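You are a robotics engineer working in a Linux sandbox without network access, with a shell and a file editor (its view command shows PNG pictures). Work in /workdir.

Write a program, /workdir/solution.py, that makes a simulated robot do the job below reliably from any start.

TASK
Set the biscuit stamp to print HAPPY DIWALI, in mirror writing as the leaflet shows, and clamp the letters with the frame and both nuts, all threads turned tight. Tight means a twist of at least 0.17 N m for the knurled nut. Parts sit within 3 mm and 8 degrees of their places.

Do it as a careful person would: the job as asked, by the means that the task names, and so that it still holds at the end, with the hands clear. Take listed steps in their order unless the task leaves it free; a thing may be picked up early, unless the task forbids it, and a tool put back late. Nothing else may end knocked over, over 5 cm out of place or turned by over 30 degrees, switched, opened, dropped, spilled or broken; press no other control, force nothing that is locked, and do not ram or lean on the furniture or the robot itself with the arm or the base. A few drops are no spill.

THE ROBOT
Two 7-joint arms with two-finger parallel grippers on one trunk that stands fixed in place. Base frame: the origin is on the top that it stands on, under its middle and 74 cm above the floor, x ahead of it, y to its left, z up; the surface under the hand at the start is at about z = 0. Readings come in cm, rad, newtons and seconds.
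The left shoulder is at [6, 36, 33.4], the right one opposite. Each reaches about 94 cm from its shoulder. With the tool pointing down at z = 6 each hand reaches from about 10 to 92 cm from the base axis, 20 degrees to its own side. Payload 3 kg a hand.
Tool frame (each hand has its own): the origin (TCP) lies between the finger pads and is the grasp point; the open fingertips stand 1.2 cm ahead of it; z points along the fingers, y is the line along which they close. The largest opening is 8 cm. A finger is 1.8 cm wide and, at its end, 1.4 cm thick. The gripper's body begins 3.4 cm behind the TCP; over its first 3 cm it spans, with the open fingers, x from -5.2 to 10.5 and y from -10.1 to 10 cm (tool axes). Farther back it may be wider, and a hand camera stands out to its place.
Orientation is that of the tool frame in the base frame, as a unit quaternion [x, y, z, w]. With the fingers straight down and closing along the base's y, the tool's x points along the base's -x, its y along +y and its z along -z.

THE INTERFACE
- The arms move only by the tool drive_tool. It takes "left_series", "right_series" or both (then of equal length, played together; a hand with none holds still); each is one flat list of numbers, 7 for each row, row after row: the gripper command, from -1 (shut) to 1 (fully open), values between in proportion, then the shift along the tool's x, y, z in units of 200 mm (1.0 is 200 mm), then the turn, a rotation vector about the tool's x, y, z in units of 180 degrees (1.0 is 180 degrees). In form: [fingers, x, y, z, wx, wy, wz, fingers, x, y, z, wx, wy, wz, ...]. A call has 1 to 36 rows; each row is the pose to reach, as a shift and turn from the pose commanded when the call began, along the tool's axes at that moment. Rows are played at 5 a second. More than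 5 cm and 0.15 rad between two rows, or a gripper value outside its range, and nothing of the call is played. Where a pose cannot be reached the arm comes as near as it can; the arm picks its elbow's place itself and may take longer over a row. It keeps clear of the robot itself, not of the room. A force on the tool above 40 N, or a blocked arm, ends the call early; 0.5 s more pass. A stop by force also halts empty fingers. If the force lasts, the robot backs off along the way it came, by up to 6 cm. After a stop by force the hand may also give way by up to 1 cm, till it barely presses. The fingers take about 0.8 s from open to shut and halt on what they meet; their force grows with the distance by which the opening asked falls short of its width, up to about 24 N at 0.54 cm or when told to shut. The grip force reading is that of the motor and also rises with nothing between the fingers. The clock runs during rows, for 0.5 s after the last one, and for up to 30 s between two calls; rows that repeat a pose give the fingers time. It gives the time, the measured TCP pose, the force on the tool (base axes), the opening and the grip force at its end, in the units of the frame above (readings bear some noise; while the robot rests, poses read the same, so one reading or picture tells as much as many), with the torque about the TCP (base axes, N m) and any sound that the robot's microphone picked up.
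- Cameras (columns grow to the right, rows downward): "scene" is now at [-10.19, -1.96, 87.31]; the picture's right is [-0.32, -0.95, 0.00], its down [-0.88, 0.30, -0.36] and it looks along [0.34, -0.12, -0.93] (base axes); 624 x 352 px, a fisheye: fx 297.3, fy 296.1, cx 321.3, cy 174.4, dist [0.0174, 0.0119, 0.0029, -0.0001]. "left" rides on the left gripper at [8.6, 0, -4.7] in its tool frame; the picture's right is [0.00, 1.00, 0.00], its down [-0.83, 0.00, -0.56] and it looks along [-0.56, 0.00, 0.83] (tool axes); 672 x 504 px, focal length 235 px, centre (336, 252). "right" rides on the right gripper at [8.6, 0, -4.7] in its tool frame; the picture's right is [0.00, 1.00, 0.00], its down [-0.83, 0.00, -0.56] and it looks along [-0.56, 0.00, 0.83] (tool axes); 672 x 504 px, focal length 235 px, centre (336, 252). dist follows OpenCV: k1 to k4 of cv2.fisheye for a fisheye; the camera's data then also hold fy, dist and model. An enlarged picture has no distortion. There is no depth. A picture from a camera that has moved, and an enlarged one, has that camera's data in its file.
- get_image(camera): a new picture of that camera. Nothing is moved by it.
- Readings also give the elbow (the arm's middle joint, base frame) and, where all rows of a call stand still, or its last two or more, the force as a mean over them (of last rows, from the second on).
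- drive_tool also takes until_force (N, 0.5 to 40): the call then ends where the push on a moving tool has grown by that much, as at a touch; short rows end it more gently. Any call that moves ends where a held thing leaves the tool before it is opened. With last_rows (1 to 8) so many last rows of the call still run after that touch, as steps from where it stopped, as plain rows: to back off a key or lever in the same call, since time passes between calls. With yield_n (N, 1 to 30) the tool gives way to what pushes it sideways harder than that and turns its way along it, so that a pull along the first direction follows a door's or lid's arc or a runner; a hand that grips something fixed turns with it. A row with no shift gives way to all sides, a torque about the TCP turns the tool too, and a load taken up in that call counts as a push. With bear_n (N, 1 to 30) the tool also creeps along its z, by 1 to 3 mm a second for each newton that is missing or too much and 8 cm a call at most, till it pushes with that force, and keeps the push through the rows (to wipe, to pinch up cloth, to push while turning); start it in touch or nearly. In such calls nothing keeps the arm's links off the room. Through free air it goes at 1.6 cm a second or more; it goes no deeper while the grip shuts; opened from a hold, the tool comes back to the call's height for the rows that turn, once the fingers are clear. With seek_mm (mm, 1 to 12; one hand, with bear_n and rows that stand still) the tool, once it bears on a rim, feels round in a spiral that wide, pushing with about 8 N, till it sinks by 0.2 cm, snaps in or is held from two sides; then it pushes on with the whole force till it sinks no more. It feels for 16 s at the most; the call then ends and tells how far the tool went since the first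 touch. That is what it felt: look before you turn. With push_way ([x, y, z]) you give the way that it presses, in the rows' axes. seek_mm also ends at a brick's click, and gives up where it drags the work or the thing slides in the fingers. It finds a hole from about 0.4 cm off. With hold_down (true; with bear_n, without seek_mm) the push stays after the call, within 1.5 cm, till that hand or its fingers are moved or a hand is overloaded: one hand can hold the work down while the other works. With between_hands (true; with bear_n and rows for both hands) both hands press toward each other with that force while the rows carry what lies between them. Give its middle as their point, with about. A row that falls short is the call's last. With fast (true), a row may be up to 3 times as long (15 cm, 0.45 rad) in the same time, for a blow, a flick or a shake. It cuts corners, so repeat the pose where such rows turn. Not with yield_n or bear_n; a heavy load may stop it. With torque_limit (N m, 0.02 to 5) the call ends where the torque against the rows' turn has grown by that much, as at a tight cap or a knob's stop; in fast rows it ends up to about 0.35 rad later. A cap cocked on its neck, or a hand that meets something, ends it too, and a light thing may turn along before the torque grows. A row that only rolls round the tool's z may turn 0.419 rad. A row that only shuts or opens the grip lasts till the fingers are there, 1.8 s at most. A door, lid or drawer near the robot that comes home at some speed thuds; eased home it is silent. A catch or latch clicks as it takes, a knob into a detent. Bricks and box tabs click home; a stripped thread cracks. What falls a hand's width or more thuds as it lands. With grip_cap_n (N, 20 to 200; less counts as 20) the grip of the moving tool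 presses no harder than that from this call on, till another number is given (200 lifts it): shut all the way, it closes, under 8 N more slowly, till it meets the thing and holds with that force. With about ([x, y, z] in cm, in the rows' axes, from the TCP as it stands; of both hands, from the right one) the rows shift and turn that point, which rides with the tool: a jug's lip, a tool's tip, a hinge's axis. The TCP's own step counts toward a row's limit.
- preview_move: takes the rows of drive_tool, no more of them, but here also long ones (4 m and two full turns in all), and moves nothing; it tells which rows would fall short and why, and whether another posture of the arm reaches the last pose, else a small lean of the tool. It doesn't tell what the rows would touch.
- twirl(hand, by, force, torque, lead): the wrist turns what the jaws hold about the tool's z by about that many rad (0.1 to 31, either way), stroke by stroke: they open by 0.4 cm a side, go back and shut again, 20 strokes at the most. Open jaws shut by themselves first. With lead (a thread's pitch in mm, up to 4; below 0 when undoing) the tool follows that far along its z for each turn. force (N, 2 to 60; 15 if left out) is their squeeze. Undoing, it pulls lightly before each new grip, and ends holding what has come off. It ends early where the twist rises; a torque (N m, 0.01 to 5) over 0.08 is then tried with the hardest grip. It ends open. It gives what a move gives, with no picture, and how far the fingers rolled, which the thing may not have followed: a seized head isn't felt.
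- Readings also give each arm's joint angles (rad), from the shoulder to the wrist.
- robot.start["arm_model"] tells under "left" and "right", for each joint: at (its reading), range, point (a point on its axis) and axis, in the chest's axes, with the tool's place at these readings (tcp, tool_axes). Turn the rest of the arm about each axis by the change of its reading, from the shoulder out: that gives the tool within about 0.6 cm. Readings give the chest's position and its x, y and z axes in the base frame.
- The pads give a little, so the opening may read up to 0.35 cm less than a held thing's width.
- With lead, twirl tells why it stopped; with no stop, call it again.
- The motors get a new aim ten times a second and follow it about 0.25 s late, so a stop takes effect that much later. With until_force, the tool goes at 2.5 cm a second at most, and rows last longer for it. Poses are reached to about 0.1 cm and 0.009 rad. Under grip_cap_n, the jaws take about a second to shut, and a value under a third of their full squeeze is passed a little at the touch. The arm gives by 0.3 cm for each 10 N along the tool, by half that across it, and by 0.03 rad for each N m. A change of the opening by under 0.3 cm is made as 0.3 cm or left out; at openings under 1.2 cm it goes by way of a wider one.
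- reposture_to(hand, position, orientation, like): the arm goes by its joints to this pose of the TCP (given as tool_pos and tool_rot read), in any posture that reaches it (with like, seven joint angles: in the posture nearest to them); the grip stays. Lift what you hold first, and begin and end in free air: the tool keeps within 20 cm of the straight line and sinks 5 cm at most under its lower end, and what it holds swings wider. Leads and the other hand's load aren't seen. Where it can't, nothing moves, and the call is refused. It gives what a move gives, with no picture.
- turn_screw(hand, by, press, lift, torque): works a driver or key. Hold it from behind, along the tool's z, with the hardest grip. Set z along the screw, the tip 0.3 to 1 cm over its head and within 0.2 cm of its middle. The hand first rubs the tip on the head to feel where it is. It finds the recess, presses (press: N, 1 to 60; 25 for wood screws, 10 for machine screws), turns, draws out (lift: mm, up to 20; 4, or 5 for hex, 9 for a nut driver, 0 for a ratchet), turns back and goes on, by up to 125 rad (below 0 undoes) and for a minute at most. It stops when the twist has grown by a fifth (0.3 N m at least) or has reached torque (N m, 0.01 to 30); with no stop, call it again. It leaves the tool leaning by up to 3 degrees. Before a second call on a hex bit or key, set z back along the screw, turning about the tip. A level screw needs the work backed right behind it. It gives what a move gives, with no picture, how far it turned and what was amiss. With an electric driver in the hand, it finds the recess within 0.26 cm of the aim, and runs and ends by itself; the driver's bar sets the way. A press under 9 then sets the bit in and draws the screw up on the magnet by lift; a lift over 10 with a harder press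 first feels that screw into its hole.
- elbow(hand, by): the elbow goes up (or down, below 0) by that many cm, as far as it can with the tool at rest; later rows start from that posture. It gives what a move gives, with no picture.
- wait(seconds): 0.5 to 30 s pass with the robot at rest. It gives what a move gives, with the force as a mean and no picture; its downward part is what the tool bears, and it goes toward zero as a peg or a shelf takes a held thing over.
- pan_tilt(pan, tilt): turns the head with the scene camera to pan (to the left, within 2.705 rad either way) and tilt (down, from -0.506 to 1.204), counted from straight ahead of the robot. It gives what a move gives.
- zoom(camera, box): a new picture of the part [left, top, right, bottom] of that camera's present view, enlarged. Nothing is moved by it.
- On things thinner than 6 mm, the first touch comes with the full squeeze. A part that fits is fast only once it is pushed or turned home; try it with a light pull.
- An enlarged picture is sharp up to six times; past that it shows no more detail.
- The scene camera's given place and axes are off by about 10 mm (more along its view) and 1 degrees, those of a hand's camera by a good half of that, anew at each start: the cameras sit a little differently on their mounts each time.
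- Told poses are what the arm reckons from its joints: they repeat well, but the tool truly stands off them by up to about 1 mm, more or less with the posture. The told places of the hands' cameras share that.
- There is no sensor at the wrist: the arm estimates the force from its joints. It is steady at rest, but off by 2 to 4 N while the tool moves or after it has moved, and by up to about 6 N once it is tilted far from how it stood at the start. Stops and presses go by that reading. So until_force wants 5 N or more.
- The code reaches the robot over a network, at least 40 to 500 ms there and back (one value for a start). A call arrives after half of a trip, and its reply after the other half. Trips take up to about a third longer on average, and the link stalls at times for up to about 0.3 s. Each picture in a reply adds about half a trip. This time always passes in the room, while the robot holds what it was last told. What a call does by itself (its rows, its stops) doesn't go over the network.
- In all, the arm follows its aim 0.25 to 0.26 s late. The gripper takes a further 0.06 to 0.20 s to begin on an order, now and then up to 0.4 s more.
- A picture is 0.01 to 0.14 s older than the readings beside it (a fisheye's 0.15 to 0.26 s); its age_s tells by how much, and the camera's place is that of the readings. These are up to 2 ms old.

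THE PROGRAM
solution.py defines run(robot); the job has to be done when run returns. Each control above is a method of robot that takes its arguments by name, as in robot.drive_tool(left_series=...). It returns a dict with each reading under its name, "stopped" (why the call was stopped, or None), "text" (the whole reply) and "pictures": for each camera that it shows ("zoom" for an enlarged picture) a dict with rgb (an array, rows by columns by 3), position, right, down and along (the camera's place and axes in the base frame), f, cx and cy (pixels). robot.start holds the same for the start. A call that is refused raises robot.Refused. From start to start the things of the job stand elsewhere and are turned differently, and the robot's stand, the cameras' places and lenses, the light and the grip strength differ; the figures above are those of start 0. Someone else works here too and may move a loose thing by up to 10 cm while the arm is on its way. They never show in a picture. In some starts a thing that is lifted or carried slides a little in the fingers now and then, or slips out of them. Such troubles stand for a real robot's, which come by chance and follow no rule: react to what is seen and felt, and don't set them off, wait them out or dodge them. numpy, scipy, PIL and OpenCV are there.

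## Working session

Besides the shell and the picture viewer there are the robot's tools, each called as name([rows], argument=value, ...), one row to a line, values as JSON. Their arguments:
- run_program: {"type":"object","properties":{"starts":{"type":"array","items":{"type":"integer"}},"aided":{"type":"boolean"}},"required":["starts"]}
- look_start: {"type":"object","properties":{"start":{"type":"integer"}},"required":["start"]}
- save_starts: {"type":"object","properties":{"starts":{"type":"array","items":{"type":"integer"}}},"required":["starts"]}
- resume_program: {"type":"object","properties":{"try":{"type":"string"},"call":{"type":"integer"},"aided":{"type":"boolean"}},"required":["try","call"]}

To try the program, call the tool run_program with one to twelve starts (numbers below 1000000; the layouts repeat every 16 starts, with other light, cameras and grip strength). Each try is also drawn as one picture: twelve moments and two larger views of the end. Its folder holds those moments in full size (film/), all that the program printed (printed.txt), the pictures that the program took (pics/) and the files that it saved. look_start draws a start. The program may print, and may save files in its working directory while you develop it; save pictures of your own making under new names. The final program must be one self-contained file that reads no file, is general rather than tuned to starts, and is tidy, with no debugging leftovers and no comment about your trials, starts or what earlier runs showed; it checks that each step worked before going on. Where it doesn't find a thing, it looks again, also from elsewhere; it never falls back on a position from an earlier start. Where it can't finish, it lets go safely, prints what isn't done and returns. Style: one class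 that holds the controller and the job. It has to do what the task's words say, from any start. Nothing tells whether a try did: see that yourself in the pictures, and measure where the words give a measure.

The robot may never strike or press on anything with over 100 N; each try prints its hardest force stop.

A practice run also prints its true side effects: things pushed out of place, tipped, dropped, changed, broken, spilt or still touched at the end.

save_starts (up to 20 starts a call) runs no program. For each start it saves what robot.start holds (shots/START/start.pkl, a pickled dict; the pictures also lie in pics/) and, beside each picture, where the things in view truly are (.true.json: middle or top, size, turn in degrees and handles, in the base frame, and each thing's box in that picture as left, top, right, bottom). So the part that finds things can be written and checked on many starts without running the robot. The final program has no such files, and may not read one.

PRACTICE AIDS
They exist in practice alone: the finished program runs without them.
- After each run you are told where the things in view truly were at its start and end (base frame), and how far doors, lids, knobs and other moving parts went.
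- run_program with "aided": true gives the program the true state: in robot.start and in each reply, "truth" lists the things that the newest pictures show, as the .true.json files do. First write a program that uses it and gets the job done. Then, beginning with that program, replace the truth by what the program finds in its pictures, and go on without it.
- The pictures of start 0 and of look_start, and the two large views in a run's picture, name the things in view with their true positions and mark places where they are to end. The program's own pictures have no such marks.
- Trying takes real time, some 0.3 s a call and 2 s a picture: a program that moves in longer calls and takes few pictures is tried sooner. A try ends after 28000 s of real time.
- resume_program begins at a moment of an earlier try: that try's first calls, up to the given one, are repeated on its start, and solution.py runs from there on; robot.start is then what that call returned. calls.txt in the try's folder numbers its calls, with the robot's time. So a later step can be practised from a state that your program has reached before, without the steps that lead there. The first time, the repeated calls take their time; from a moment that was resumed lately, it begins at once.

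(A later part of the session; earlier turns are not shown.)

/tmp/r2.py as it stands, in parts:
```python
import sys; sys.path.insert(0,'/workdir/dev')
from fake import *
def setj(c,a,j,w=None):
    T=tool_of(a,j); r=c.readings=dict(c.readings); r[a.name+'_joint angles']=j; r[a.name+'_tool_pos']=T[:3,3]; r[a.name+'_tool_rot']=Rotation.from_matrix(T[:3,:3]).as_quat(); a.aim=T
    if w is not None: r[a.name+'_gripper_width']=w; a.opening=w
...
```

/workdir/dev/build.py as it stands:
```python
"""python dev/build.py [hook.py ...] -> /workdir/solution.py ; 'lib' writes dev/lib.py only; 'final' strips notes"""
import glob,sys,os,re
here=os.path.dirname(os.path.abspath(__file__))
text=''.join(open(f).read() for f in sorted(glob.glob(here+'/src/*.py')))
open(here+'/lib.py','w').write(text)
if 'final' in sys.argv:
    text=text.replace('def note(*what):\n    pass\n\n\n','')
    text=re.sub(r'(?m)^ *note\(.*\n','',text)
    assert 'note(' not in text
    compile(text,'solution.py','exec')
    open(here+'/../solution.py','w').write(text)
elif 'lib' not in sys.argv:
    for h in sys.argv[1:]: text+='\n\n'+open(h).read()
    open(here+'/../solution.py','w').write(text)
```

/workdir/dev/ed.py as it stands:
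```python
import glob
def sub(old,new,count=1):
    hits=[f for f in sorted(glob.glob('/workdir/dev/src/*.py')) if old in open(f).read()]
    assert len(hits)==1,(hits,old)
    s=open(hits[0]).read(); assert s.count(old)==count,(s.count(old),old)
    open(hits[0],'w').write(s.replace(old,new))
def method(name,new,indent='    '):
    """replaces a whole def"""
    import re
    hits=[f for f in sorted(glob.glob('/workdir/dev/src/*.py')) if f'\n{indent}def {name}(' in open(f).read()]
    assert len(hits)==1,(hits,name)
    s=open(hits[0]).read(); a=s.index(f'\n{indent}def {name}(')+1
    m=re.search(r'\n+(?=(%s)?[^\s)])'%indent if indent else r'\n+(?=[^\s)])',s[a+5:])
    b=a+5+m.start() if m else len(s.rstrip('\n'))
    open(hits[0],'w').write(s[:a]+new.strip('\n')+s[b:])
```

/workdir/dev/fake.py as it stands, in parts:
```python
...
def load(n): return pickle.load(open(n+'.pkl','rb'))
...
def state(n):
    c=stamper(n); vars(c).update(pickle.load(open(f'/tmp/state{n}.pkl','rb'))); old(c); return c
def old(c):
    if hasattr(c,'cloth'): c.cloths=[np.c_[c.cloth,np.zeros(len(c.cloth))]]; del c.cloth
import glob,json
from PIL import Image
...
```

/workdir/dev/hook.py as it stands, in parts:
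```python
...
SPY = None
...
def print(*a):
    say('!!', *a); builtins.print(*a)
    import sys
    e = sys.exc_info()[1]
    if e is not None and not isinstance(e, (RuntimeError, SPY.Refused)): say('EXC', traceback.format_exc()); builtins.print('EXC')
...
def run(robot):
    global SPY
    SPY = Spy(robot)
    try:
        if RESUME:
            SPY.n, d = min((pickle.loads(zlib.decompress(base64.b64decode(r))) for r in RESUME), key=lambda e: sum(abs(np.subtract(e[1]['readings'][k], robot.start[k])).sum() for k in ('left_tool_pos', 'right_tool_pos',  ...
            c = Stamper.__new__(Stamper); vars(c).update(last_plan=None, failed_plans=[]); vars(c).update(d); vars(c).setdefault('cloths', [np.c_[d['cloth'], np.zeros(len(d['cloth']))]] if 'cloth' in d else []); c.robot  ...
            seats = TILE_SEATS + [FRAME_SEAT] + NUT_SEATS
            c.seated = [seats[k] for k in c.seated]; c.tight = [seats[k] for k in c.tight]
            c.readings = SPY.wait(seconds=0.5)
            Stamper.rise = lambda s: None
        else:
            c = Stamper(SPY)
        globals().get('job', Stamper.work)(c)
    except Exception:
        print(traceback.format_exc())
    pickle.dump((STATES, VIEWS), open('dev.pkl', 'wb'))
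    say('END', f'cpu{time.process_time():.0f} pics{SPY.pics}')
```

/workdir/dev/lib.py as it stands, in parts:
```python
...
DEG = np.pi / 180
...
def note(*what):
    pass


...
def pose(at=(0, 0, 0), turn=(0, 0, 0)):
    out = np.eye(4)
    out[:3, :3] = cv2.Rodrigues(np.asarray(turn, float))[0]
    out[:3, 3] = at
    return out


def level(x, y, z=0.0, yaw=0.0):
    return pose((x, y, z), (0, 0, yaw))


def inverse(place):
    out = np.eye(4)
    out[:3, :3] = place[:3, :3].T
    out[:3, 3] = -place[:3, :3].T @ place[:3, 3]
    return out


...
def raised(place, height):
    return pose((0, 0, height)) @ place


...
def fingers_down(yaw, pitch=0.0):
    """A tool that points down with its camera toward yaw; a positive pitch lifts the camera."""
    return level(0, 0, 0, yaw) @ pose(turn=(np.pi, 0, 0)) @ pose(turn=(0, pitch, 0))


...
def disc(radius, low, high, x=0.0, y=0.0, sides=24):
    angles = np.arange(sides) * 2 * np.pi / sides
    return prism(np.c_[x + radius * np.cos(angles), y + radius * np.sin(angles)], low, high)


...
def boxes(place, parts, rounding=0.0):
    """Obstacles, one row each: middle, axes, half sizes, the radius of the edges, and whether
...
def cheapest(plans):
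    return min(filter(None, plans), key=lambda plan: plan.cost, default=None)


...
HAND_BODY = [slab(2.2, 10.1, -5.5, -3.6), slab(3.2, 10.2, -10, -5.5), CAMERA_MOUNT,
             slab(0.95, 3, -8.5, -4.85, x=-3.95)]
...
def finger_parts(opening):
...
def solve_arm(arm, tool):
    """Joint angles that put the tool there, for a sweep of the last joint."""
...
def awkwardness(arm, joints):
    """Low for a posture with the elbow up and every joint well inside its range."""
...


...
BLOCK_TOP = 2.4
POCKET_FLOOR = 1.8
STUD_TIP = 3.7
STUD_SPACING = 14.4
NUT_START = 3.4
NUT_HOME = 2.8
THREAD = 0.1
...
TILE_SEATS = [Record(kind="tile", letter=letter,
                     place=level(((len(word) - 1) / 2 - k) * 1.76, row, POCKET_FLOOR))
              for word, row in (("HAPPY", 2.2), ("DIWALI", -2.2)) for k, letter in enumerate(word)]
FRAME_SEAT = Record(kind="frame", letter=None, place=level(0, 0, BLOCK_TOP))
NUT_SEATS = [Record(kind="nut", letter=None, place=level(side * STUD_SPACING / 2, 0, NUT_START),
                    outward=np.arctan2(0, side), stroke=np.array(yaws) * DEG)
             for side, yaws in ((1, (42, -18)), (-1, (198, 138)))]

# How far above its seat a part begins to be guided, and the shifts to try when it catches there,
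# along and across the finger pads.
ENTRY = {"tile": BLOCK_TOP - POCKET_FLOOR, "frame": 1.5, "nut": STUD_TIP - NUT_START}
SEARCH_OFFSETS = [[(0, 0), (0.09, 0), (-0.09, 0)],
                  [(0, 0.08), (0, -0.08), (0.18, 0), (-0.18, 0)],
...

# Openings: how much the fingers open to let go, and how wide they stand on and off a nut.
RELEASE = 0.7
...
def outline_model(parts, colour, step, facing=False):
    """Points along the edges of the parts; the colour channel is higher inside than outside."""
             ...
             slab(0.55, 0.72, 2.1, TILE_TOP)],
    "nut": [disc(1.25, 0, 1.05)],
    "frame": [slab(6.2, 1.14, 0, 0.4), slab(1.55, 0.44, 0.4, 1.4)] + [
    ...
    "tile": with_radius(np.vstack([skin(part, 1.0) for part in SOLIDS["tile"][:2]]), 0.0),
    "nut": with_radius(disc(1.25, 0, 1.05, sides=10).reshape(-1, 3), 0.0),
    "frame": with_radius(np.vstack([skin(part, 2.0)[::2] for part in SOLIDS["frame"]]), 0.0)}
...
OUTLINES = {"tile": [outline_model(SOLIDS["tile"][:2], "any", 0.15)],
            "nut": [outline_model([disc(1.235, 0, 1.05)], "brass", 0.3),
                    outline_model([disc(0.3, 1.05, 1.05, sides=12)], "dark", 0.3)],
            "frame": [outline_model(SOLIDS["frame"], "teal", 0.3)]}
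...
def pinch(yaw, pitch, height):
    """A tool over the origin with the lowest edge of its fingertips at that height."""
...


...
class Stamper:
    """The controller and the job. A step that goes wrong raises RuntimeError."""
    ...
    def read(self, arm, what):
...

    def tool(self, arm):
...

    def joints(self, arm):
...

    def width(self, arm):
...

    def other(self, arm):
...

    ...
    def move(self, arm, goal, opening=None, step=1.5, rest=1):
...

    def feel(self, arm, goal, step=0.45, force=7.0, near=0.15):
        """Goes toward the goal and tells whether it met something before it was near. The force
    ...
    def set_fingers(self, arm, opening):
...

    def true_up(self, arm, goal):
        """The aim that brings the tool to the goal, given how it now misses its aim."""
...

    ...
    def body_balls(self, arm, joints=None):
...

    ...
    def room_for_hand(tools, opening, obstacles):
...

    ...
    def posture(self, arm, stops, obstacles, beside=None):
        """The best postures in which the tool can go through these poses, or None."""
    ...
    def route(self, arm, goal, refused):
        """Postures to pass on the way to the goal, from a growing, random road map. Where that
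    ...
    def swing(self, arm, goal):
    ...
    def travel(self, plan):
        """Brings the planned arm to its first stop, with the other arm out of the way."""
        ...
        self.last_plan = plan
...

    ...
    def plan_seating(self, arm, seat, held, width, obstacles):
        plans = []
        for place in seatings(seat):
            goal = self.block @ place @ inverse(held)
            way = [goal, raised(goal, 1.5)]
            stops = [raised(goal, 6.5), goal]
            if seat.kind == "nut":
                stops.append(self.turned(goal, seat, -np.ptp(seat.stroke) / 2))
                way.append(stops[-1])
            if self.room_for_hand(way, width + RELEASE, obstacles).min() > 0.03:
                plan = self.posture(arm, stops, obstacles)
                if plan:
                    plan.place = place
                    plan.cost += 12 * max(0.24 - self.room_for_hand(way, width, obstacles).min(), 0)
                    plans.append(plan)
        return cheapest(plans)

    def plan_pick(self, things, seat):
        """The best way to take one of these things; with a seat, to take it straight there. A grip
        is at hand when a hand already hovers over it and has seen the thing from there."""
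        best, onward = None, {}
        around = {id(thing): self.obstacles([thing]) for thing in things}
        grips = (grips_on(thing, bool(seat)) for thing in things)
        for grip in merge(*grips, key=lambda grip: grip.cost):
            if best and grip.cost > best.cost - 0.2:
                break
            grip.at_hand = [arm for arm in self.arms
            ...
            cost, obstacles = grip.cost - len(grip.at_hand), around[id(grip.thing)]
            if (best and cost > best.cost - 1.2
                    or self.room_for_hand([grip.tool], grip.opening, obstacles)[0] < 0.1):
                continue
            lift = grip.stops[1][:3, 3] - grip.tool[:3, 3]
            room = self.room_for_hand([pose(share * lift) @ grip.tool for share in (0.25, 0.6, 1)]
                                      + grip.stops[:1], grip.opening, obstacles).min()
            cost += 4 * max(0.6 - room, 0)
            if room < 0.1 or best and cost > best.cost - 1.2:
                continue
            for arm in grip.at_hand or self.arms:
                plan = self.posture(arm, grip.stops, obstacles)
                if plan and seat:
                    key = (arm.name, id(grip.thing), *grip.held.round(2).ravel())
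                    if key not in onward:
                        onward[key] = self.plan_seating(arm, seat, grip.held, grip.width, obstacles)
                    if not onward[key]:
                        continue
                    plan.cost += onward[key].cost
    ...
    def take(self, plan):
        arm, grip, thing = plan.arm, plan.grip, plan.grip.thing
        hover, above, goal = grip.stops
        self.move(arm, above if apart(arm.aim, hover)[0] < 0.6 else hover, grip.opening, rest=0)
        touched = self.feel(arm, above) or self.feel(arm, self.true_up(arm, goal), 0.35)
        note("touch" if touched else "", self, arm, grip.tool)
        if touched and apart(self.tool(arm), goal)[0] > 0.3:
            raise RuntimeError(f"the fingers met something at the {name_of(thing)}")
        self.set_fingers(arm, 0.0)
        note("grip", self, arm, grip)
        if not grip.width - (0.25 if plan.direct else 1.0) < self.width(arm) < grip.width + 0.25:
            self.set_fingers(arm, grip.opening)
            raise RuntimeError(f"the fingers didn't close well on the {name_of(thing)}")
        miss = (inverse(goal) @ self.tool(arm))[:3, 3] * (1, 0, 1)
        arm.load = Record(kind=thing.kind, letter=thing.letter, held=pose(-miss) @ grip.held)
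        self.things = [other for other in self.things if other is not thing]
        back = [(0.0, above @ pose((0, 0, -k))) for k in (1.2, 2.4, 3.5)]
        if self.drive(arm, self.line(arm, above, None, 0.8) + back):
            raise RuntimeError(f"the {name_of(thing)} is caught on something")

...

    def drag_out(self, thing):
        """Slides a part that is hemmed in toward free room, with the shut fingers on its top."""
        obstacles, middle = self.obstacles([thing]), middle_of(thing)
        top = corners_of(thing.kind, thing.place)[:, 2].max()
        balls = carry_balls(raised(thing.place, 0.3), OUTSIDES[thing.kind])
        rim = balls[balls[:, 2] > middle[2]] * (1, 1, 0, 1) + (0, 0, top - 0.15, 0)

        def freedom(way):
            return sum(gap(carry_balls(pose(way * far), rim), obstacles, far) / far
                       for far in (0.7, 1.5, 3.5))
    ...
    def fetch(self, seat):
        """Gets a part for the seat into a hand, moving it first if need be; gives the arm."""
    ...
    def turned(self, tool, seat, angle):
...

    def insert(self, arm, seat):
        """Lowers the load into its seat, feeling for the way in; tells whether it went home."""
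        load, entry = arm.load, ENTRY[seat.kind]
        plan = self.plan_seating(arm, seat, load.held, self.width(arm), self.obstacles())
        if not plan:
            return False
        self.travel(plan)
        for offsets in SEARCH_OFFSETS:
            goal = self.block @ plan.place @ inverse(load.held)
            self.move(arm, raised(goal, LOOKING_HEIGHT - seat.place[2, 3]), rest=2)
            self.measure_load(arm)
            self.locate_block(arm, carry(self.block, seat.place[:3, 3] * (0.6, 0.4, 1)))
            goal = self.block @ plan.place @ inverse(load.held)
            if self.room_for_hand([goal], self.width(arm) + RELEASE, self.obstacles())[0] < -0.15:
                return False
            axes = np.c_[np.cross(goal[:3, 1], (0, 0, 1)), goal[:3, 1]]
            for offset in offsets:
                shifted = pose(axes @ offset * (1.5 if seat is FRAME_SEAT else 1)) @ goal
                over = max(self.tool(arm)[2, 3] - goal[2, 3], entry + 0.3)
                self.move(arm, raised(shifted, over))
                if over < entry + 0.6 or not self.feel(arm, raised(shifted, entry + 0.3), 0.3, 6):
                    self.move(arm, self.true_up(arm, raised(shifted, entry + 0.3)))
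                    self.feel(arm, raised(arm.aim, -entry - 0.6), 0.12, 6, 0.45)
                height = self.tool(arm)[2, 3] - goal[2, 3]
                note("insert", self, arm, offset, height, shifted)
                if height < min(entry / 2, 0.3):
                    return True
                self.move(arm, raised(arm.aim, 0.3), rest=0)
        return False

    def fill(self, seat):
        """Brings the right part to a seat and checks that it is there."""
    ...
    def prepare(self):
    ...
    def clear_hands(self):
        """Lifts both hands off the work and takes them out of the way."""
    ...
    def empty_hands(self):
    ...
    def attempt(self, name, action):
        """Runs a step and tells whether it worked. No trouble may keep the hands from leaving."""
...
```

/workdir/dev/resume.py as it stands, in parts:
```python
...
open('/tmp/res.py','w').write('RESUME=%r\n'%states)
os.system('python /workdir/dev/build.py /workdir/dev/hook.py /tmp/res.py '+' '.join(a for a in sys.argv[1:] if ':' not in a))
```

```bash
cd /workdir; grep -B7 -A4 "insert.*h-0.17" runs/030_start11/log.txt | cut -c1-170; echo; grep -B7 -A4 "insert.*h-0.12.*False" runs/030_start6/log.txt | cut -c1-170; echo; for r in 030_start0 035_start24; do grep -B5 -A3 "slipped" runs/$r/log.txt | grep -v "^left\|^right\|^chest\|^head" | cut -c1-250; done
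```

```text
[411 576s] tray [ 0.   -0.13] 0.85
[411 576s] look right T[ 36.05 -30.92   1.6 ]-90 q0.78 err[0.05 0.08 0.  ]0; nut[ 36.94 -37.9    0.92]-1 q0.68 err[0.04 0.1  0.02]
[411 576s] plan right nut[ 36.94 -37.9    0.92]-1 q0.68 cost1.6 pitch30 yaw-91 open3.5 direct at hand
[415 583s] grip 2.37 2.5 [-0.   -0.   -0.01] [ 0.9 -0.5 -1.3]
[419 590s] load [-0.21  0.06  0.04] [-0.26 -0.79  0.29] q0.00 0.61  err[ 0.04  0.25 -0.22]
[420 590s] block [ 0.17 -0.04 -0.  ] 0.04 q0.99 err[0.07 0.11]0.2
[424 596s] stop 0.18 [ 0.7 -0.5 -0.3] stopped in row 8 (right hand): the force on the tool changed
[424 596s] insert (0, 0) h-0.17 [-0.04 -0.09 -0.17] [ 0.7 -0.5 -0.3] True
[429 603s] block [-0.02 -0.12  0.01] 0.09 q0.98 err[ 0.16 -0.  ]0.3
[429 603s] seen nut [-0.02 -0.01  0.01] 0.75
[429 603s] ===== tightening a nut cpu24 pics111
[432 608s] block [-0.28  0.2   0.03] 0.27 q0.91 err[-0.12  0.2 ]0.6

[339 481s] plan left nut[ 46.64 -10.5    0.92]-2 q0.82 cost3.3 pitch30 yaw58 open3.5 direct 
[344 490s] tray [0.06 0.18] 0.91
[344 490s] look left nut[ 46.57 -10.37   0.92]2 q0.65 err[0.07 0.03 0.02]
[344 490s] plan left nut[ 46.57 -10.37   0.92]2 q0.65 cost1.9 pitch30 yaw62 open3.5 direct at hand
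[348 496s] grip 2.37 2.5 [ 0.04 -0.11  0.08] [0.4 1.7 1.3]
[352 502s] load [-0.12 -0.    0.09] [-1.15 -0.04  1.01] q0.00 0.74  err[ 0.    0.02 -0.13]
[353 502s] block [ 0.03 -0.02 -0.01] 0.04 q0.82 err[0.06 0.11]0.5
[357 508s] insert (0, 0) h-0.12 [-0.02 -0.06 -0.12] [-2.1  0.9  2.5] False
[362 514s] block [-0.01 -0.01  0.02] -0.16 q0.99 err[0.05 0.1 ]0.3
[362 514s] seen nut [-0.05  0.03  0.2 ] 0.9
[362 514s] ===== tightening a nut cpu24 pics86
[366 521s] block [ 0.03 -0.13  0.02] 0.12 q0.95 err[ 0.08 -0.03]0.4

[429 586s] tray [ 0.   -0.18] 0.85
[429 586s] look left T[ 36.08 -26.1    1.6 ]-90 q0.82 err[ 0.08 -0.1   0.  ]-0; nut[ 35.1  -30.23   0.91]-0 q0.89 err[ 0.1  -0.13  0.01]
[429 586s] plan left nut[ 35.1  -30.23   0.91]-0 q0.89 cost0.4 pitch0 yaw130 open3.5 direct at hand
[433 592s] grip 2.38 2.49 [ 0.01 -0.07 -0.01] [-1.8  0.1  1.3]
[434 593s] TEXT left joints allow a turn about the tool's z of: [4.363, -2.094] stopped in row 6 (left hand): the held thing left the tool; the commanded pose is now the measured one
[434 593s] !! While placing the nut: the nut slipped out of the left hand.
[434 593s] ===== sorting things out cpu22 pics103
[446 599s] survey [0.33 0.84 0.78 0.56] [38.26 -1.72] err[-0.04 -0.02]-0.4 E[43.46 29.24  1.62]-89 q0.88; T[ 35.98 -25.87   1.62]-92 q0.85; nut[ 35.01 -29.9    0.92]1 q0.95; nut[ 44.14 -29.1    0.92]-0 q0.91
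[449 606s] block [0.01 0.   0.01] -0.04 q0.98 err[-0.02 -0.01]-0.4
[323 460s] tray [ 0.   -0.05] 0.32
[323 460s] look left nut[ 26.03 -13.19   0.52]-0 q0.69 err[ 0.13 -0.19  0.02]
[323 460s] plan left nut[ 26.03 -13.19   0.52]-0 q0.69 cost-0.2 pitch-0 yaw100 open3.5 direct at hand
[327 466s] grip 2.38 2.49 38.3 [-0.   -0.01 -0.03] [ 1.3 -0.8  0.8]
[328 468s] TEXT left joints allow a turn about the tool's z of: [4.189, -2.967] stopped in row 7 (left hand): the held thing left the tool; the commanded pose is now the measured one
[328 468s] !! While placing the nut: the nut slipped out of the left hand.
[328 468s] ===== sorting things out cpu12 pics78
[339 473s] survey [38.6  -2.92] err[0.   0.08]0.2 T[ 35.86 -30.95   1.62]-92 q0.93; E[44.3  23.75  1.62]-88 q0.85; nut[ 24.7  -11.8    0.52]1 q0.84; nut[ 43.23 -37.16   0.92]-2 q0.82
[342 481s] block [-0.02 -0.07  0.03] -0.02 q0.99 err[-0.02  0.01]0.2
```

```bash
cd /workdir; cat > /tmp/e3.py <<'EOF'
import sys; sys.path.insert(0,'/workdir/dev')
from ed import *
sub('''            if room < 0.1 or best and cost > best.cost - 1.2:
                continue
''','''            if room < 0.1 or best and cost > best.cost - 1.2 or self.fouls(grip, obstacles):
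                continue
''')
sub('''    def plan_pick(self, things, seat):
''','''    def fouls(self, grip, obstacles):
        """Whether anything but the part lies between the fingers, such as the wall of a tray."""
        return any(self.room_for_hand([grip.tool], opening, obstacles)[0] < 0
                   for opening in np.arange(0, grip.opening, 1.5))

    def plan_pick(self, things, seat):
''')
sub('''        if not grip.width - (0.25 if plan.direct else 1.0) < self.width(arm) < grip.width + 0.25:
''','''        excess = self.width(arm) - grip.width
        if not -(0.25 if plan.direct else 1.0) < excess < (0.25 if thing.kind == "frame" else 0.07):
''')
sub('''        load, entry = arm.load, ENTRY[seat.kind]
''','''        load, (entry, beyond) = arm.load, ENTRY[seat.kind]
''')
sub('''                    self.feel(arm, raised(arm.aim, -entry - 0.6), 0.12, 6, 0.45)
''','''                    self.feel(arm, raised(arm.aim, -entry - 0.3 - beyond), 0.12, 6, beyond + 0.15)
''')
sub('''# How far above its seat a part begins to be guided, and the shifts to try when it catches there,
# along and across the finger pads.
ENTRY = {"tile": BLOCK_TOP - POCKET_FLOOR, "frame": 1.5, "nut": STUD_TIP - NUT_START}
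''','''# How far above its seat a part begins to be guided and how far beyond it the hand aims; then the
# shifts to try when the part catches, along and across the finger pads.
ENTRY = {"tile": (BLOCK_TOP - POCKET_FLOOR, 0.3), "frame": (1.5, 0.3),
         "nut": (STUD_TIP - NUT_START, 0.75)}
''')
sub('''        if seat.kind == "nut":
            self.move(arm, self.turned(arm.aim, seat, -np.ptp(seat.stroke) / 2))
''','''        if seat.kind == "nut":
            if (inverse(self.block) @ self.tool(arm) @ arm.load.held)[2, 3] < NUT_HOME + 0.24:
                self.move(arm, raised(arm.aim, 7), step=0.7, rest=0)
                self.turn_over(arm)
                raise RuntimeError("the nut slid over its thread and has been turned over")
            self.move(arm, self.turned(arm.aim, seat, -np.ptp(seat.stroke) / 2))
''')
sub('''    def drag_out(self, thing):
''','''    def plan_handover(self, arm, grip):
        """Postures in which the hands face each other, crosswise, with the held nut between them."""
        obstacles, plans = self.obstacles(), []
        for x, roll, cross in product((34, 27), range(0, 360, 90), (90, -90)):
            nut = (pose((x, 0, 32), (-np.sign(arm.shoulder[1]) * 90 * DEG, 0, 0))
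                   @ level(0, 0, 0, roll * DEG))
            reach = pose((0, 0, NUT_HEIGHT), (np.pi, 0, 0)) @ level(0, 0, 0, cross * DEG) @ grip
            stops = [nut @ reach @ pose((0, 0, -back)) for back in (12, 7)]
            give = self.posture(arm, [nut @ inverse(arm.load.held)], obstacles)
            take = give and self.posture(self.other(arm), stops, obstacles,
                                         self.body_balls(arm, give.joints))
            if take:
                plans.append(Record(give=give, take=take, reach=reach, cost=give.cost + take.cost))
        return cheapest(plans)

    def turn_over(self, arm):
        """Turns a nut over: the other hand takes it from its far side."""
        taker, grip = self.other(arm), pinch(0, 0, 0.2)
        plan = self.plan_handover(arm, grip)
        if not plan:
            raise RuntimeError("the nut can't be handed over")
        self.travel(plan.give)
        self.swing(taker, plan.take.joints[0])
        self.move(taker, plan.take.stops[1], 4.0, rest=2)
        try:
            goal = self.tool(arm) @ arm.load.held @ plan.reach
            self.move(taker, self.true_up(taker, goal), step=0.7)
            self.set_fingers(taker, 0.0)
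            note("handover", self.width(taker), self.read(taker, "force"), self.read(arm, "force"))
            if abs(self.width(taker) - self.width(arm)) < 0.25:
                taker.load, arm.load = arm.load, None
                taker.load.held = inverse(grip)
        finally:
            self.set_fingers(arm if taker.load else taker, 4.0)
            self.move(taker, plan.take.stops[0], step=1.0)

    def drag_out(self, thing):
''')
sub('''NUT_START = 3.4
''','''NUT_HEIGHT = 1.05
NUT_START = 3.4
''')
sub('''"nut": [disc(1.25, 0, 1.05)],''','''"nut": [disc(1.25, 0, NUT_HEIGHT)],''')
sub('''disc(1.25, 0, 1.05, sides=10)''','''disc(1.25, 0, NUT_HEIGHT, sides=10)''')
sub('''[outline_model([disc(1.235, 0, 1.05)], "brass", 0.3),
                    outline_model([disc(0.3, 1.05, 1.05, sides=12)], "dark", 0.3)],''','''[outline_model([disc(1.235, 0, NUT_HEIGHT)], "brass", 0.3),
                    outline_model([disc(0.3, NUT_HEIGHT, NUT_HEIGHT, sides=12)], "dark", 0.3)],''')
EOF
python /tmp/e3.py; python dev/build.py lib; awk 'length>100{print FILENAME": "FNR}' dev/src/*.py
cat > /tmp/h1.py <<'EOF'
import sys; sys.path.insert(0,'/workdir/dev')
from fake import *
exec(open('/tmp/r2.py').read().split('rng=')[0].split('import *')[1])
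for n in (1,2,7,9,12,13):
    c=state(n)
    for a in c.arms:
        j=solve_arm(a,level(42,a.shoulder[1],50)@fingers_down(np.pi)); a.rest=j[awkwardness(a,j).argmin()]; setj(c,a,a.rest,3.0)
    for a in c.arms:
        for pitch in (0,-10,20,40):
            a.load=Record(kind='nut',letter=None,held=inverse(pinch(0,pitch*DEG,0.2))); setj(c,a,a.rest,2.4); t=time.time()
            p=c.plan_handover(a,pinch(0,0,.2))
            if p:
                goal=p.give.stops[0]@a.load.held@p.reach
                r=c.room_for_hand([goal@pose((0,0,-k)) for k in (0,1,3)],4,boxes(p.give.stops[0],HAND_BODY+finger_parts(2.4))).min()
                r2=c.room_for_hand([goal],2.4,boxes(p.give.stops[0],HAND_BODY+finger_parts(4))).min()
                l1=len(c.route(a,p.give.joints[0],set())); setj(c,a,p.give.joints[0]); l2=len(c.route(p.take.arm,p.take.joints[0],set())); setj(c,a,a.rest)
                print(n,a.name,pitch,f'{p.cost:.1f} room {r:.2f} {r2:.2f}',p.give.joints[0],p.take.joints[-1],goal[:3,3],l1,l2,f'{time.time()-t:.1f}')
            else: print(n,a.name,pitch,None)
            a.load=None
EOF
python /tmp/h1.py | cut -c1-200
```

```text
dev/src/g_job.py: 140Traceback (most recent call last):
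  File "/tmp/h1.py", line 16, in <module>
    l1=len(c.route(a,p.give.joints[0],set())); setj(c,a,p.give.joints[0]); l2=len(c.route(p.take.arm,p.take.joints[0],set())); setj(c,a,a.rest)
           ~~~~~~~^^^^^^^^^^^^^^^^^^^^^^^^^^
  File "/workdir/dev/lib.py", line 1064, in route
    passed = arm.passed[-6:]
             ^^^^^^^^^^
AttributeError: 'types.SimpleNamespace' object has no attribute 'passed'. Did you mean: 'parked'?
```

```bash
cd /workdir; python - <<'EOF'
import sys; sys.path.insert(0,'/workdir/dev')
from ed import *
sub('"""Postures in which the hands face each other, crosswise, with the held nut between them."""','"""Postures in which the hands face each other crosswise, with the nut between them."""')
s=open('dev/fake.py').read()
s=s.replace("def old(c):\n","def old(c):\n    for a in c.arms: vars(a).setdefault('passed',[])\n")
open('dev/fake.py','w').write(s)
s=open('dev/hook.py').read()
s=s.replace("            c.readings = SPY.wait(seconds=0.5)\n","            for a in c.arms: vars(a).setdefault('passed', [])\n            c.readings = SPY.wait(seconds=0.5)\n")
open('dev/hook.py','w').write(s)
EOF
python /tmp/h1.py | cut -c1-200
```

```text
1 left 0 5.2 room 1.14 1.14 [ 0.1  -0.35  0.44  2.85  2.07  1.39 -0.97] [ 0.58 -0.41 -0.24  2.91  1.81  1.29 -2.57] [34.   -0.35 32.  ] 1 1 0.1
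1 left -10 6.4 room 1.07 1.12 [ 0.   -0.5   0.66  2.93  2.36  1.33 -0.93] [ 0.58 -0.41 -0.24  2.91  1.81  1.29 -2.57] [34.   -0.35 32.  ] 1 1 0.1
1 left 20 4.9 room 1.03 1.12 [-0.96 -0.54  1.31  2.67  1.86  2.01 -0.89] [ 0.58 -0.41 -0.24  2.91  1.81  1.29 -2.57] [34.   -0.35 32.  ] 1 1 0.1
1 left 40 3.9 room 0.88 1.12 [-0.06  0.08  0.44  2.41  1.3   1.73 -0.93] [ 0.58 -0.41 -0.24  2.91  1.81  1.29 -2.57] [34.   -0.35 32.  ] 1 1 0.1
1 right 0 5.3 room 1.14 1.14 [ 0.41 -0.31  0.13  2.84  2.03  1.3  -1.01] [-0.48 -0.58  0.82  2.95  2.02  1.75  0.71] [34.    0.35 32.  ] 1 1 0.1
1 right -10 6.2 room 1.07 1.12 [ 0.59 -0.39  0.04  2.9   2.27  1.14 -1.09] [-0.48 -0.58  0.82  2.95  2.02  1.75  0.71] [34.    0.35 32.  ] 1 1 0.1
1 right 20 5.1 room 1.03 1.12 [-0.96 -0.54  1.31  2.67  1.86  2.01 -0.89] [-0.48 -0.58  0.82  2.95  2.02  1.75  0.71] [34.    0.35 32.  ] 1 1 0.1
1 right 40 4.1 room 0.88 1.12 [-0.06  0.08  0.44  2.41  1.3   1.73 -0.93] [-0.48 -0.58  0.82  2.95  2.02  1.75  0.71] [34.    0.35 32.  ] 1 1 0.1
2 left 0 5.3 room 1.14 1.14 [ 0.41 -0.31  0.13  2.84  2.03  1.3  -1.01] [-0.48 -0.58  0.82  2.95  2.02  1.75  0.71] [34.   -0.35 32.  ] 1 1 0.1
2 left -10 6.1 room 1.07 1.12 [ 0.59 -0.39  0.04  2.89  2.27  1.14 -1.09] [-0.48 -0.58  0.82  2.95  2.02  1.75  0.71] [34.   -0.35 32.  ] 1 1 0.1
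2 left 20 5.1 room 1.03 1.12 [-0.96 -0.54  1.31  2.66  1.86  2.01 -0.89] [-0.48 -0.58  0.82  2.95  2.02  1.75  0.71] [34.   -0.35 32.  ] 1 1 0.1
2 left 40 4.1 room 0.88 1.12 [-0.05  0.08  0.44  2.41  1.3   1.74 -0.93] [-0.48 -0.58  0.82  2.95  2.02  1.75  0.71] [34.   -0.35 32.  ] 1 1 0.1
2 right 0 5.2 room 1.14 1.14 [ 0.1  -0.34  0.44  2.84  2.07  1.39 -0.97] [ 0.12 -0.41  0.21  2.92  1.88  1.46 -2.53] [34.    0.35 32.  ] 1 1 0.1
2 right -10 6.3 room 1.07 1.12 [-0.   -0.5   0.66  2.92  2.36  1.33 -0.93] [ 0.12 -0.41  0.21  2.92  1.88  1.46 -2.53] [34.    0.35 32.  ] 1 1 0.1
2 right 20 4.7 room 1.03 1.12 [-0.96 -0.54  1.31  2.66  1.86  2.01 -0.89] [ 0.12 -0.41  0.21  2.92  1.88  1.46 -2.53] [34.    0.35 32.  ] 1 1 0.1
2 right 40 3.8 room 0.88 1.12 [-0.05  0.08  0.44  2.41  1.3   1.74 -0.93] [ 0.12 -0.41  0.21  2.92  1.88  1.46 -2.53] [34.    0.35 32.  ] 1 1 0.1
7 left 0 5.3 room 1.14 1.14 [ 0.41 -0.31  0.12  2.84  2.03  1.3  -1.01] [-0.48 -0.58  0.82  2.95  2.02  1.75  0.71] [34.   -0.35 32.  ] 1 1 0.1
7 left -10 6.1 room 1.07 1.12 [ 0.59 -0.39  0.04  2.89  2.27  1.14 -1.09] [-0.48 -0.58  0.82  2.95  2.02  1.75  0.71] [34.   -0.35 32.  ] 1 1 0.1
7 left 20 5.1 room 1.03 1.12 [-0.96 -0.54  1.31  2.66  1.86  2.   -0.89] [-0.48 -0.58  0.82  2.95  2.02  1.75  0.71] [34.   -0.35 32.  ] 1 1 0.1
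7 left 40 4.1 room 0.88 1.12 [-0.03  0.08  0.42  2.41  1.3   1.74 -0.93] [-0.48 -0.58  0.82  2.95  2.02  1.75  0.71] [34.   -0.35 32.  ] 1 1 0.1
7 right 0 5.2 room 1.14 1.14 [ 0.1  -0.34  0.44  2.84  2.07  1.39 -0.97] [ 0.58 -0.41 -0.25  2.91  1.81  1.29 -2.57] [34.    0.35 32.  ] 1 1 0.1
7 right -10 6.3 room 1.07 1.12 [-0.   -0.5   0.66  2.92  2.36  1.33 -0.93] [ 0.58 -0.41 -0.25  2.91  1.81  1.29 -2.57] [34.    0.35 32.  ] 1 1 0.1
7 right 20 4.8 room 1.03 1.12 [-0.96 -0.54  1.31  2.66  1.86  2.   -0.89] [ 0.58 -0.41 -0.25  2.91  1.81  1.29 -2.57] [34.    0.35 32.  ] 1 1 0.1
7 right 40 3.9 room 0.88 1.12 [-0.03  0.08  0.42  2.41  1.3   1.74 -0.93] [ 0.58 -0.41 -0.25  2.91  1.81  1.29 -2.57] [34.    0.35 32.  ] 1 1 0.1
9 left 0 5.1 room 1.14 1.14 [ 0.41 -0.31  0.12  2.84  2.03  1.3  -1.01] [ 0.58 -0.41 -0.25  2.91  1.81  1.29 -2.57] [34.   -0.35 32.  ] 1 1 0.1
9 left -10 5.9 room 1.07 1.12 [ 0.59 -0.39  0.04  2.89  2.27  1.14 -1.09] [ 0.58 -0.41 -0.25  2.91  1.81  1.29 -2.57] [34.   -0.35 32.  ] 1 1 0.1
9 left 20 4.9 room 1.03 1.12 [-0.96 -0.54  1.31  2.66  1.86  2.   -0.89] [ 0.58 -0.41 -0.25  2.91  1.81  1.29 -2.57] [34.   -0.35 32.  ] 1 1 0.1
9 left 40 3.9 room 0.88 1.12 [-0.04  0.08  0.42  2.41  1.3   1.74 -0.93] [ 0.58 -0.41 -0.25  2.91  1.81  1.29 -2.57] [34.   -0.35 32.  ] 1 1 0.1
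9 right 0 5.0 room 1.14 1.14 [ 0.41 -0.31  0.12  2.84  2.03  1.3  -1.01] [ 0.58 -0.41 -0.25  2.91  1.81  1.29 -2.57] [34.    0.35 32.  ] 1 1 0.1
9 right -10 5.9 room 1.07 1.12 [ 0.59 -0.39  0.04  2.89  2.27  1.14 -1.09] [ 0.58 -0.41 -0.25  2.91  1.81  1.29 -2.57] [34.    0.35 32.  ] 1 1 0.1
9 right 20 4.8 room 1.03 1.12 [-0.96 -0.54  1.31  2.66  1.86  2.   -0.89] [ 0.58 -0.41 -0.25  2.91  1.81  1.29 -2.57] [34.    0.35 32.  ] 1 1 0.1
9 right 40 3.8 room 0.88 1.12 [-0.04  0.08  0.42  2.41  1.3   1.74 -0.93] [ 0.58 -0.41 -0.25  2.91  1.81  1.29 -2.57] [34.    0.35 32.  ] 1 1 0.1
12 left 0 5.2 room 1.14 1.14 [ 0.1  -0.34  0.44  2.84  2.07  1.39 -0.97] [ 0.58 -0.41 -0.25  2.91  1.81  1.29 -2.57] [34.   -0.35 32.  ] 1 1 0.1
12 left -10 6.4 room 1.07 1.12 [ 0.59 -0.39  0.04  2.89  2.27  1.14 -1.09] [ 0.58 -0.41 -0.25  2.91  1.81  1.29 -2.57] [34.   -0.35 32.  ] 1 1 0.1
12 left 20 4.9 room 1.03 1.12 [-0.96 -0.54  1.31  2.66  1.86  2.   -0.89] [ 0.58 -0.41 -0.25  2.91  1.81  1.29 -2.57] [34.   -0.35 32.  ] 1 1 0.1
12 left 40 3.9 room 0.88 1.12 [-0.04  0.08  0.42  2.41  1.3   1.74 -0.93] [ 0.58 -0.41 -0.25  2.91  1.81  1.29 -2.57] [34.   -0.35 32.  ] 1 1 0.1
12 right 0 5.3 room 1.14 1.14 [ 0.41 -0.31  0.12  2.84  2.03  1.3  -1.01] [-0.48 -0.58  0.82  2.95  2.02  1.75  0.71] [34.    0.35 32.  ] 1 1 0.1
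12 right -10 6.2 room 1.07 1.12 [ 0.59 -0.39  0.04  2.89  2.27  1.14 -1.09] [-0.48 -0.58  0.82  2.95  2.02  1.75  0.71] [34.    0.35 32.  ] 1 1 0.1
12 right 20 5.1 room 1.03 1.12 [-0.96 -0.54  1.31  2.66  1.86  2.   -0.89] [-0.48 -0.58  0.82  2.95  2.02  1.75  0.71] [34.    0.35 32.  ] 1 1 0.1
12 right 40 4.1 room 0.88 1.12 [-0.04  0.08  0.42  2.41  1.3   1.74 -0.93] [-0.48 -0.58  0.82  2.95  2.02  1.75  0.71] [34.    0.35 32.  ] 1 1 0.1
13 left 0 5.1 room 1.14 1.14 [ 0.41 -0.31  0.12  2.84  2.03  1.3  -1.01] [ 0.58 -0.41 -0.25  2.91  1.81  1.29 -2.57] [34.   -0.35 32.  ] 1 1 0.1
13 left -10 5.9 room 1.07 1.12 [ 0.59 -0.39  0.04  2.89  2.27  1.14 -1.09] [ 0.58 -0.41 -0.25  2.91  1.81  1.29 -2.57] [34.   -0.35 32.  ] 1 1 0.1
13 left 20 4.9 room 1.03 1.12 [-0.96 -0.54  1.31  2.66  1.86  2.   -0.89] [ 0.58 -0.41 -0.25  2.91  1.81  1.29 -2.57] [34.   -0.35 32.  ] 1 1 0.1
13 left 40 3.9 room 0.88 1.12 [-0.03  0.08  0.42  2.41  1.3   1.74 -0.93] [ 0.58 -0.41 -0.25  2.91  1.81  1.29 -2.57] [34.   -0.35 32.  ] 1 1 0.1
13 right 0 5.0 room 1.14 1.14 [ 0.41 -0.31  0.12  2.84  2.03  1.3  -1.01] [ 0.58 -0.41 -0.25  2.91  1.81  1.29 -2.57] [34.    0.35 32.  ] 1 1 0.1
13 right -10 5.9 room 1.07 1.12 [ 0.59 -0.39  0.04  2.89  2.27  1.14 -1.09] [ 0.58 -0.41 -0.25  2.91  1.81  1.29 -2.57] [34.    0.35 32.  ] 1 1 0.1
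13 right 20 4.8 room 1.03 1.12 [-0.96 -0.54  1.31  2.66  1.86  2.   -0.89] [ 0.58 -0.41 -0.25  2.91  1.81  1.29 -2.57] [34.    0.35 32.  ] 1 1 0.1
13 right 40 3.8 room 0.88 1.12 [-0.04  0.08  0.42  2.41  1.3   1.74 -0.93] [ 0.58 -0.41 -0.25  2.91  1.81  1.29 -2.57] [34.    0.35 32.  ] 1 1 0.1
```

```bash
cd /workdir; python - <<'EOF'
import sys; sys.path.insert(0,'/workdir/dev')
from ed import *
sub('''        for x, roll, cross in product((34, 27), range(0, 360, 90), (90, -90)):
            nut = (pose((x, 0, 32), (-np.sign(arm.shoulder[1]) * 90 * DEG, 0, 0))
                   @ level(0, 0, 0, roll * DEG))
''','''        for spot, roll, cross in product(MEETING_SPOTS, range(0, 360, 45), (90, -90)):
            nut = pose(spot, (-np.sign(arm.shoulder[1]) * 90 * DEG, 0, 0)) @ level(0, 0, 0, roll * DEG)
''')
sub('''# Openings: how much''','''# Where the hands may meet to pass a nut from one to the other.
MEETING_SPOTS = [(38, 0, 20), (42, 0, 30), (48, 0, 38)]

# Openings: how much''')
EOF
cat > /tmp/h2.py <<'EOF'
import sys; sys.path.insert(0,'/workdir/dev')
from fake import *
import lib
exec(open('/tmp/r2.py').read().split('rng=')[0].split('import *')[1])
for n in (9,2):
  c=state(n)
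  for a in c.arms:
    j=solve_arm(a,level(42,a.shoulder[1],50)@fingers_down(np.pi)); a.rest=j[awkwardness(a,j).argmin()]; setj(c,a,a.rest,3.0)
  for z in (14,20,28,36,42):
    row=[]
    for x in (30,36,42,48,54):
        lib.MEETING_SPOTS[:]=[(x,0,z)]; r=[]
        for a in c.arms:
            a.load=Record(kind='nut',letter=None,held=inverse(pinch(0,0,0.2))); p=c.plan_handover(a,pinch(0,0,.2)); a.load=None
            r.append(f'{p.cost:.1f}' if p else ' - ')
        row.append('/'.join(r))
    print(n,z,row)
EOF
python /tmp/h2.py
```

```text
9 14 ['3.5/3.5', '2.5/2.5', '3.1/3.2', ' - / - ', ' - / - ']
9 20 ['6.3/6.3', '2.9/2.9', '2.5/2.4', ' - / - ', ' - / - ']
9 28 [' - / - ', '3.6/3.6', '2.5/2.5', ' - / - ', ' - / - ']
9 36 [' - / - ', '3.7/3.7', '2.4/2.4', '2.6/2.6', '3.3/3.4']
9 42 [' - / - ', '3.2/3.2', '2.2/2.2', '2.4/2.4', '3.0/3.1']
2 14 ['3.7/3.5', '2.6/2.6', '2.8/2.6', '2.8/2.9', ' - / - ']
2 20 ['6.7/6.3', '3.0/2.9', '2.5/2.4', '2.5/2.2', '3.3/ - ']
2 28 [' - / - ', '3.7/3.7', '2.9/2.6', '2.6/2.4', '2.4/3.6']
2 36 [' - / - ', '3.8/3.8', '2.5/2.5', '3.0/2.7', '3.2/3.1']
2 42 [' - / - ', '3.3/3.3', '2.4/2.6', '2.5/2.4', '3.3/3.3']
```

```bash
cd /workdir; python - <<'EOF'
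import sys; sys.path.insert(0,'/workdir/dev')
from ed import *
sub('MEETING_SPOTS = [(38, 0, 20), (42, 0, 30), (48, 0, 38)]','MEETING_SPOTS = [(36, 0, 15), (41, 0, 20), (42, 0, 36)]')
sub('''            nut = pose(spot, (-np.sign(arm.shoulder[1]) * 90 * DEG, 0, 0)) @ level(0, 0, 0, roll * DEG)
''','''            nut = pose(spot, (-np.sign(arm.shoulder[1]) * np.pi / 2, 0, 0))
            nut = nut @ level(0, 0, 0, roll * DEG)
''')
sub('''                plans.append(Record(give=give, take=take, reach=reach, cost=give.cost + take.cost))
''','''                cost = give.cost + take.cost + 0.03 * spot[2]
                plans.append(Record(give=give, take=take, reach=reach, cost=cost))
''')
EOF
cat dev/resume.py
cat > /tmp/job_flip.py <<'EOF'
def job(c):
    c.attempt("raising the hands", c.rise)
    c.prepare()
    c.seated += TILE_SEATS
    real = Stamper.inspect
    Stamper.inspect = lambda s: setattr(s, 'inspected', True)
    c.inspected = True
    c.attempt('frame', lambda: c.fill(FRAME_SEAT))
    for seat in NUT_SEATS:
        def flip():
            arm = c.fetch(seat)
            c.turn_over(arm)
            c.empty_hands()
        c.attempt('FLIP', flip)
        for k in range(4):
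            if c.attempt('placing the nut', lambda: c.fill(seat)): break
            c.attempt('recover', c.recover)
    c.clear_hands()
EOF
python dev/build.py dev/hook.py /tmp/job_flip.py; awk 'length>100{print FILENAME": "FNR}' dev/src/*.py
```

```text
"""python dev/resume.py RUN:CALL ... [hooks.py] : builds a solution that goes on from saved states"""
import sys,os,base64,pickle,re,zlib
states=[]
for a in sys.argv[1:]:
    if ':' not in a: continue
    run,call=a.split(':'); call=int(call)
    states.append(base64.b64encode(zlib.compress(pickle.load(open(f'/workdir/runs/{run}/dev.pkl','rb'))[0][call])))
    ref=sum(int(m)<=call for m in re.findall(r'\[(\d+) \d+s\] REFUSED',open(f'/workdir/runs/{run}/log.txt').read()))
    print(run,'resume at call',call-ref)
open('/tmp/res.py','w').write('RESUME=%r\n'%states)
os.system('python /workdir/dev/build.py /workdir/dev/hook.py /tmp/res.py '+' '.join(a for a in sys.argv[1:] if ':' not in a))
```

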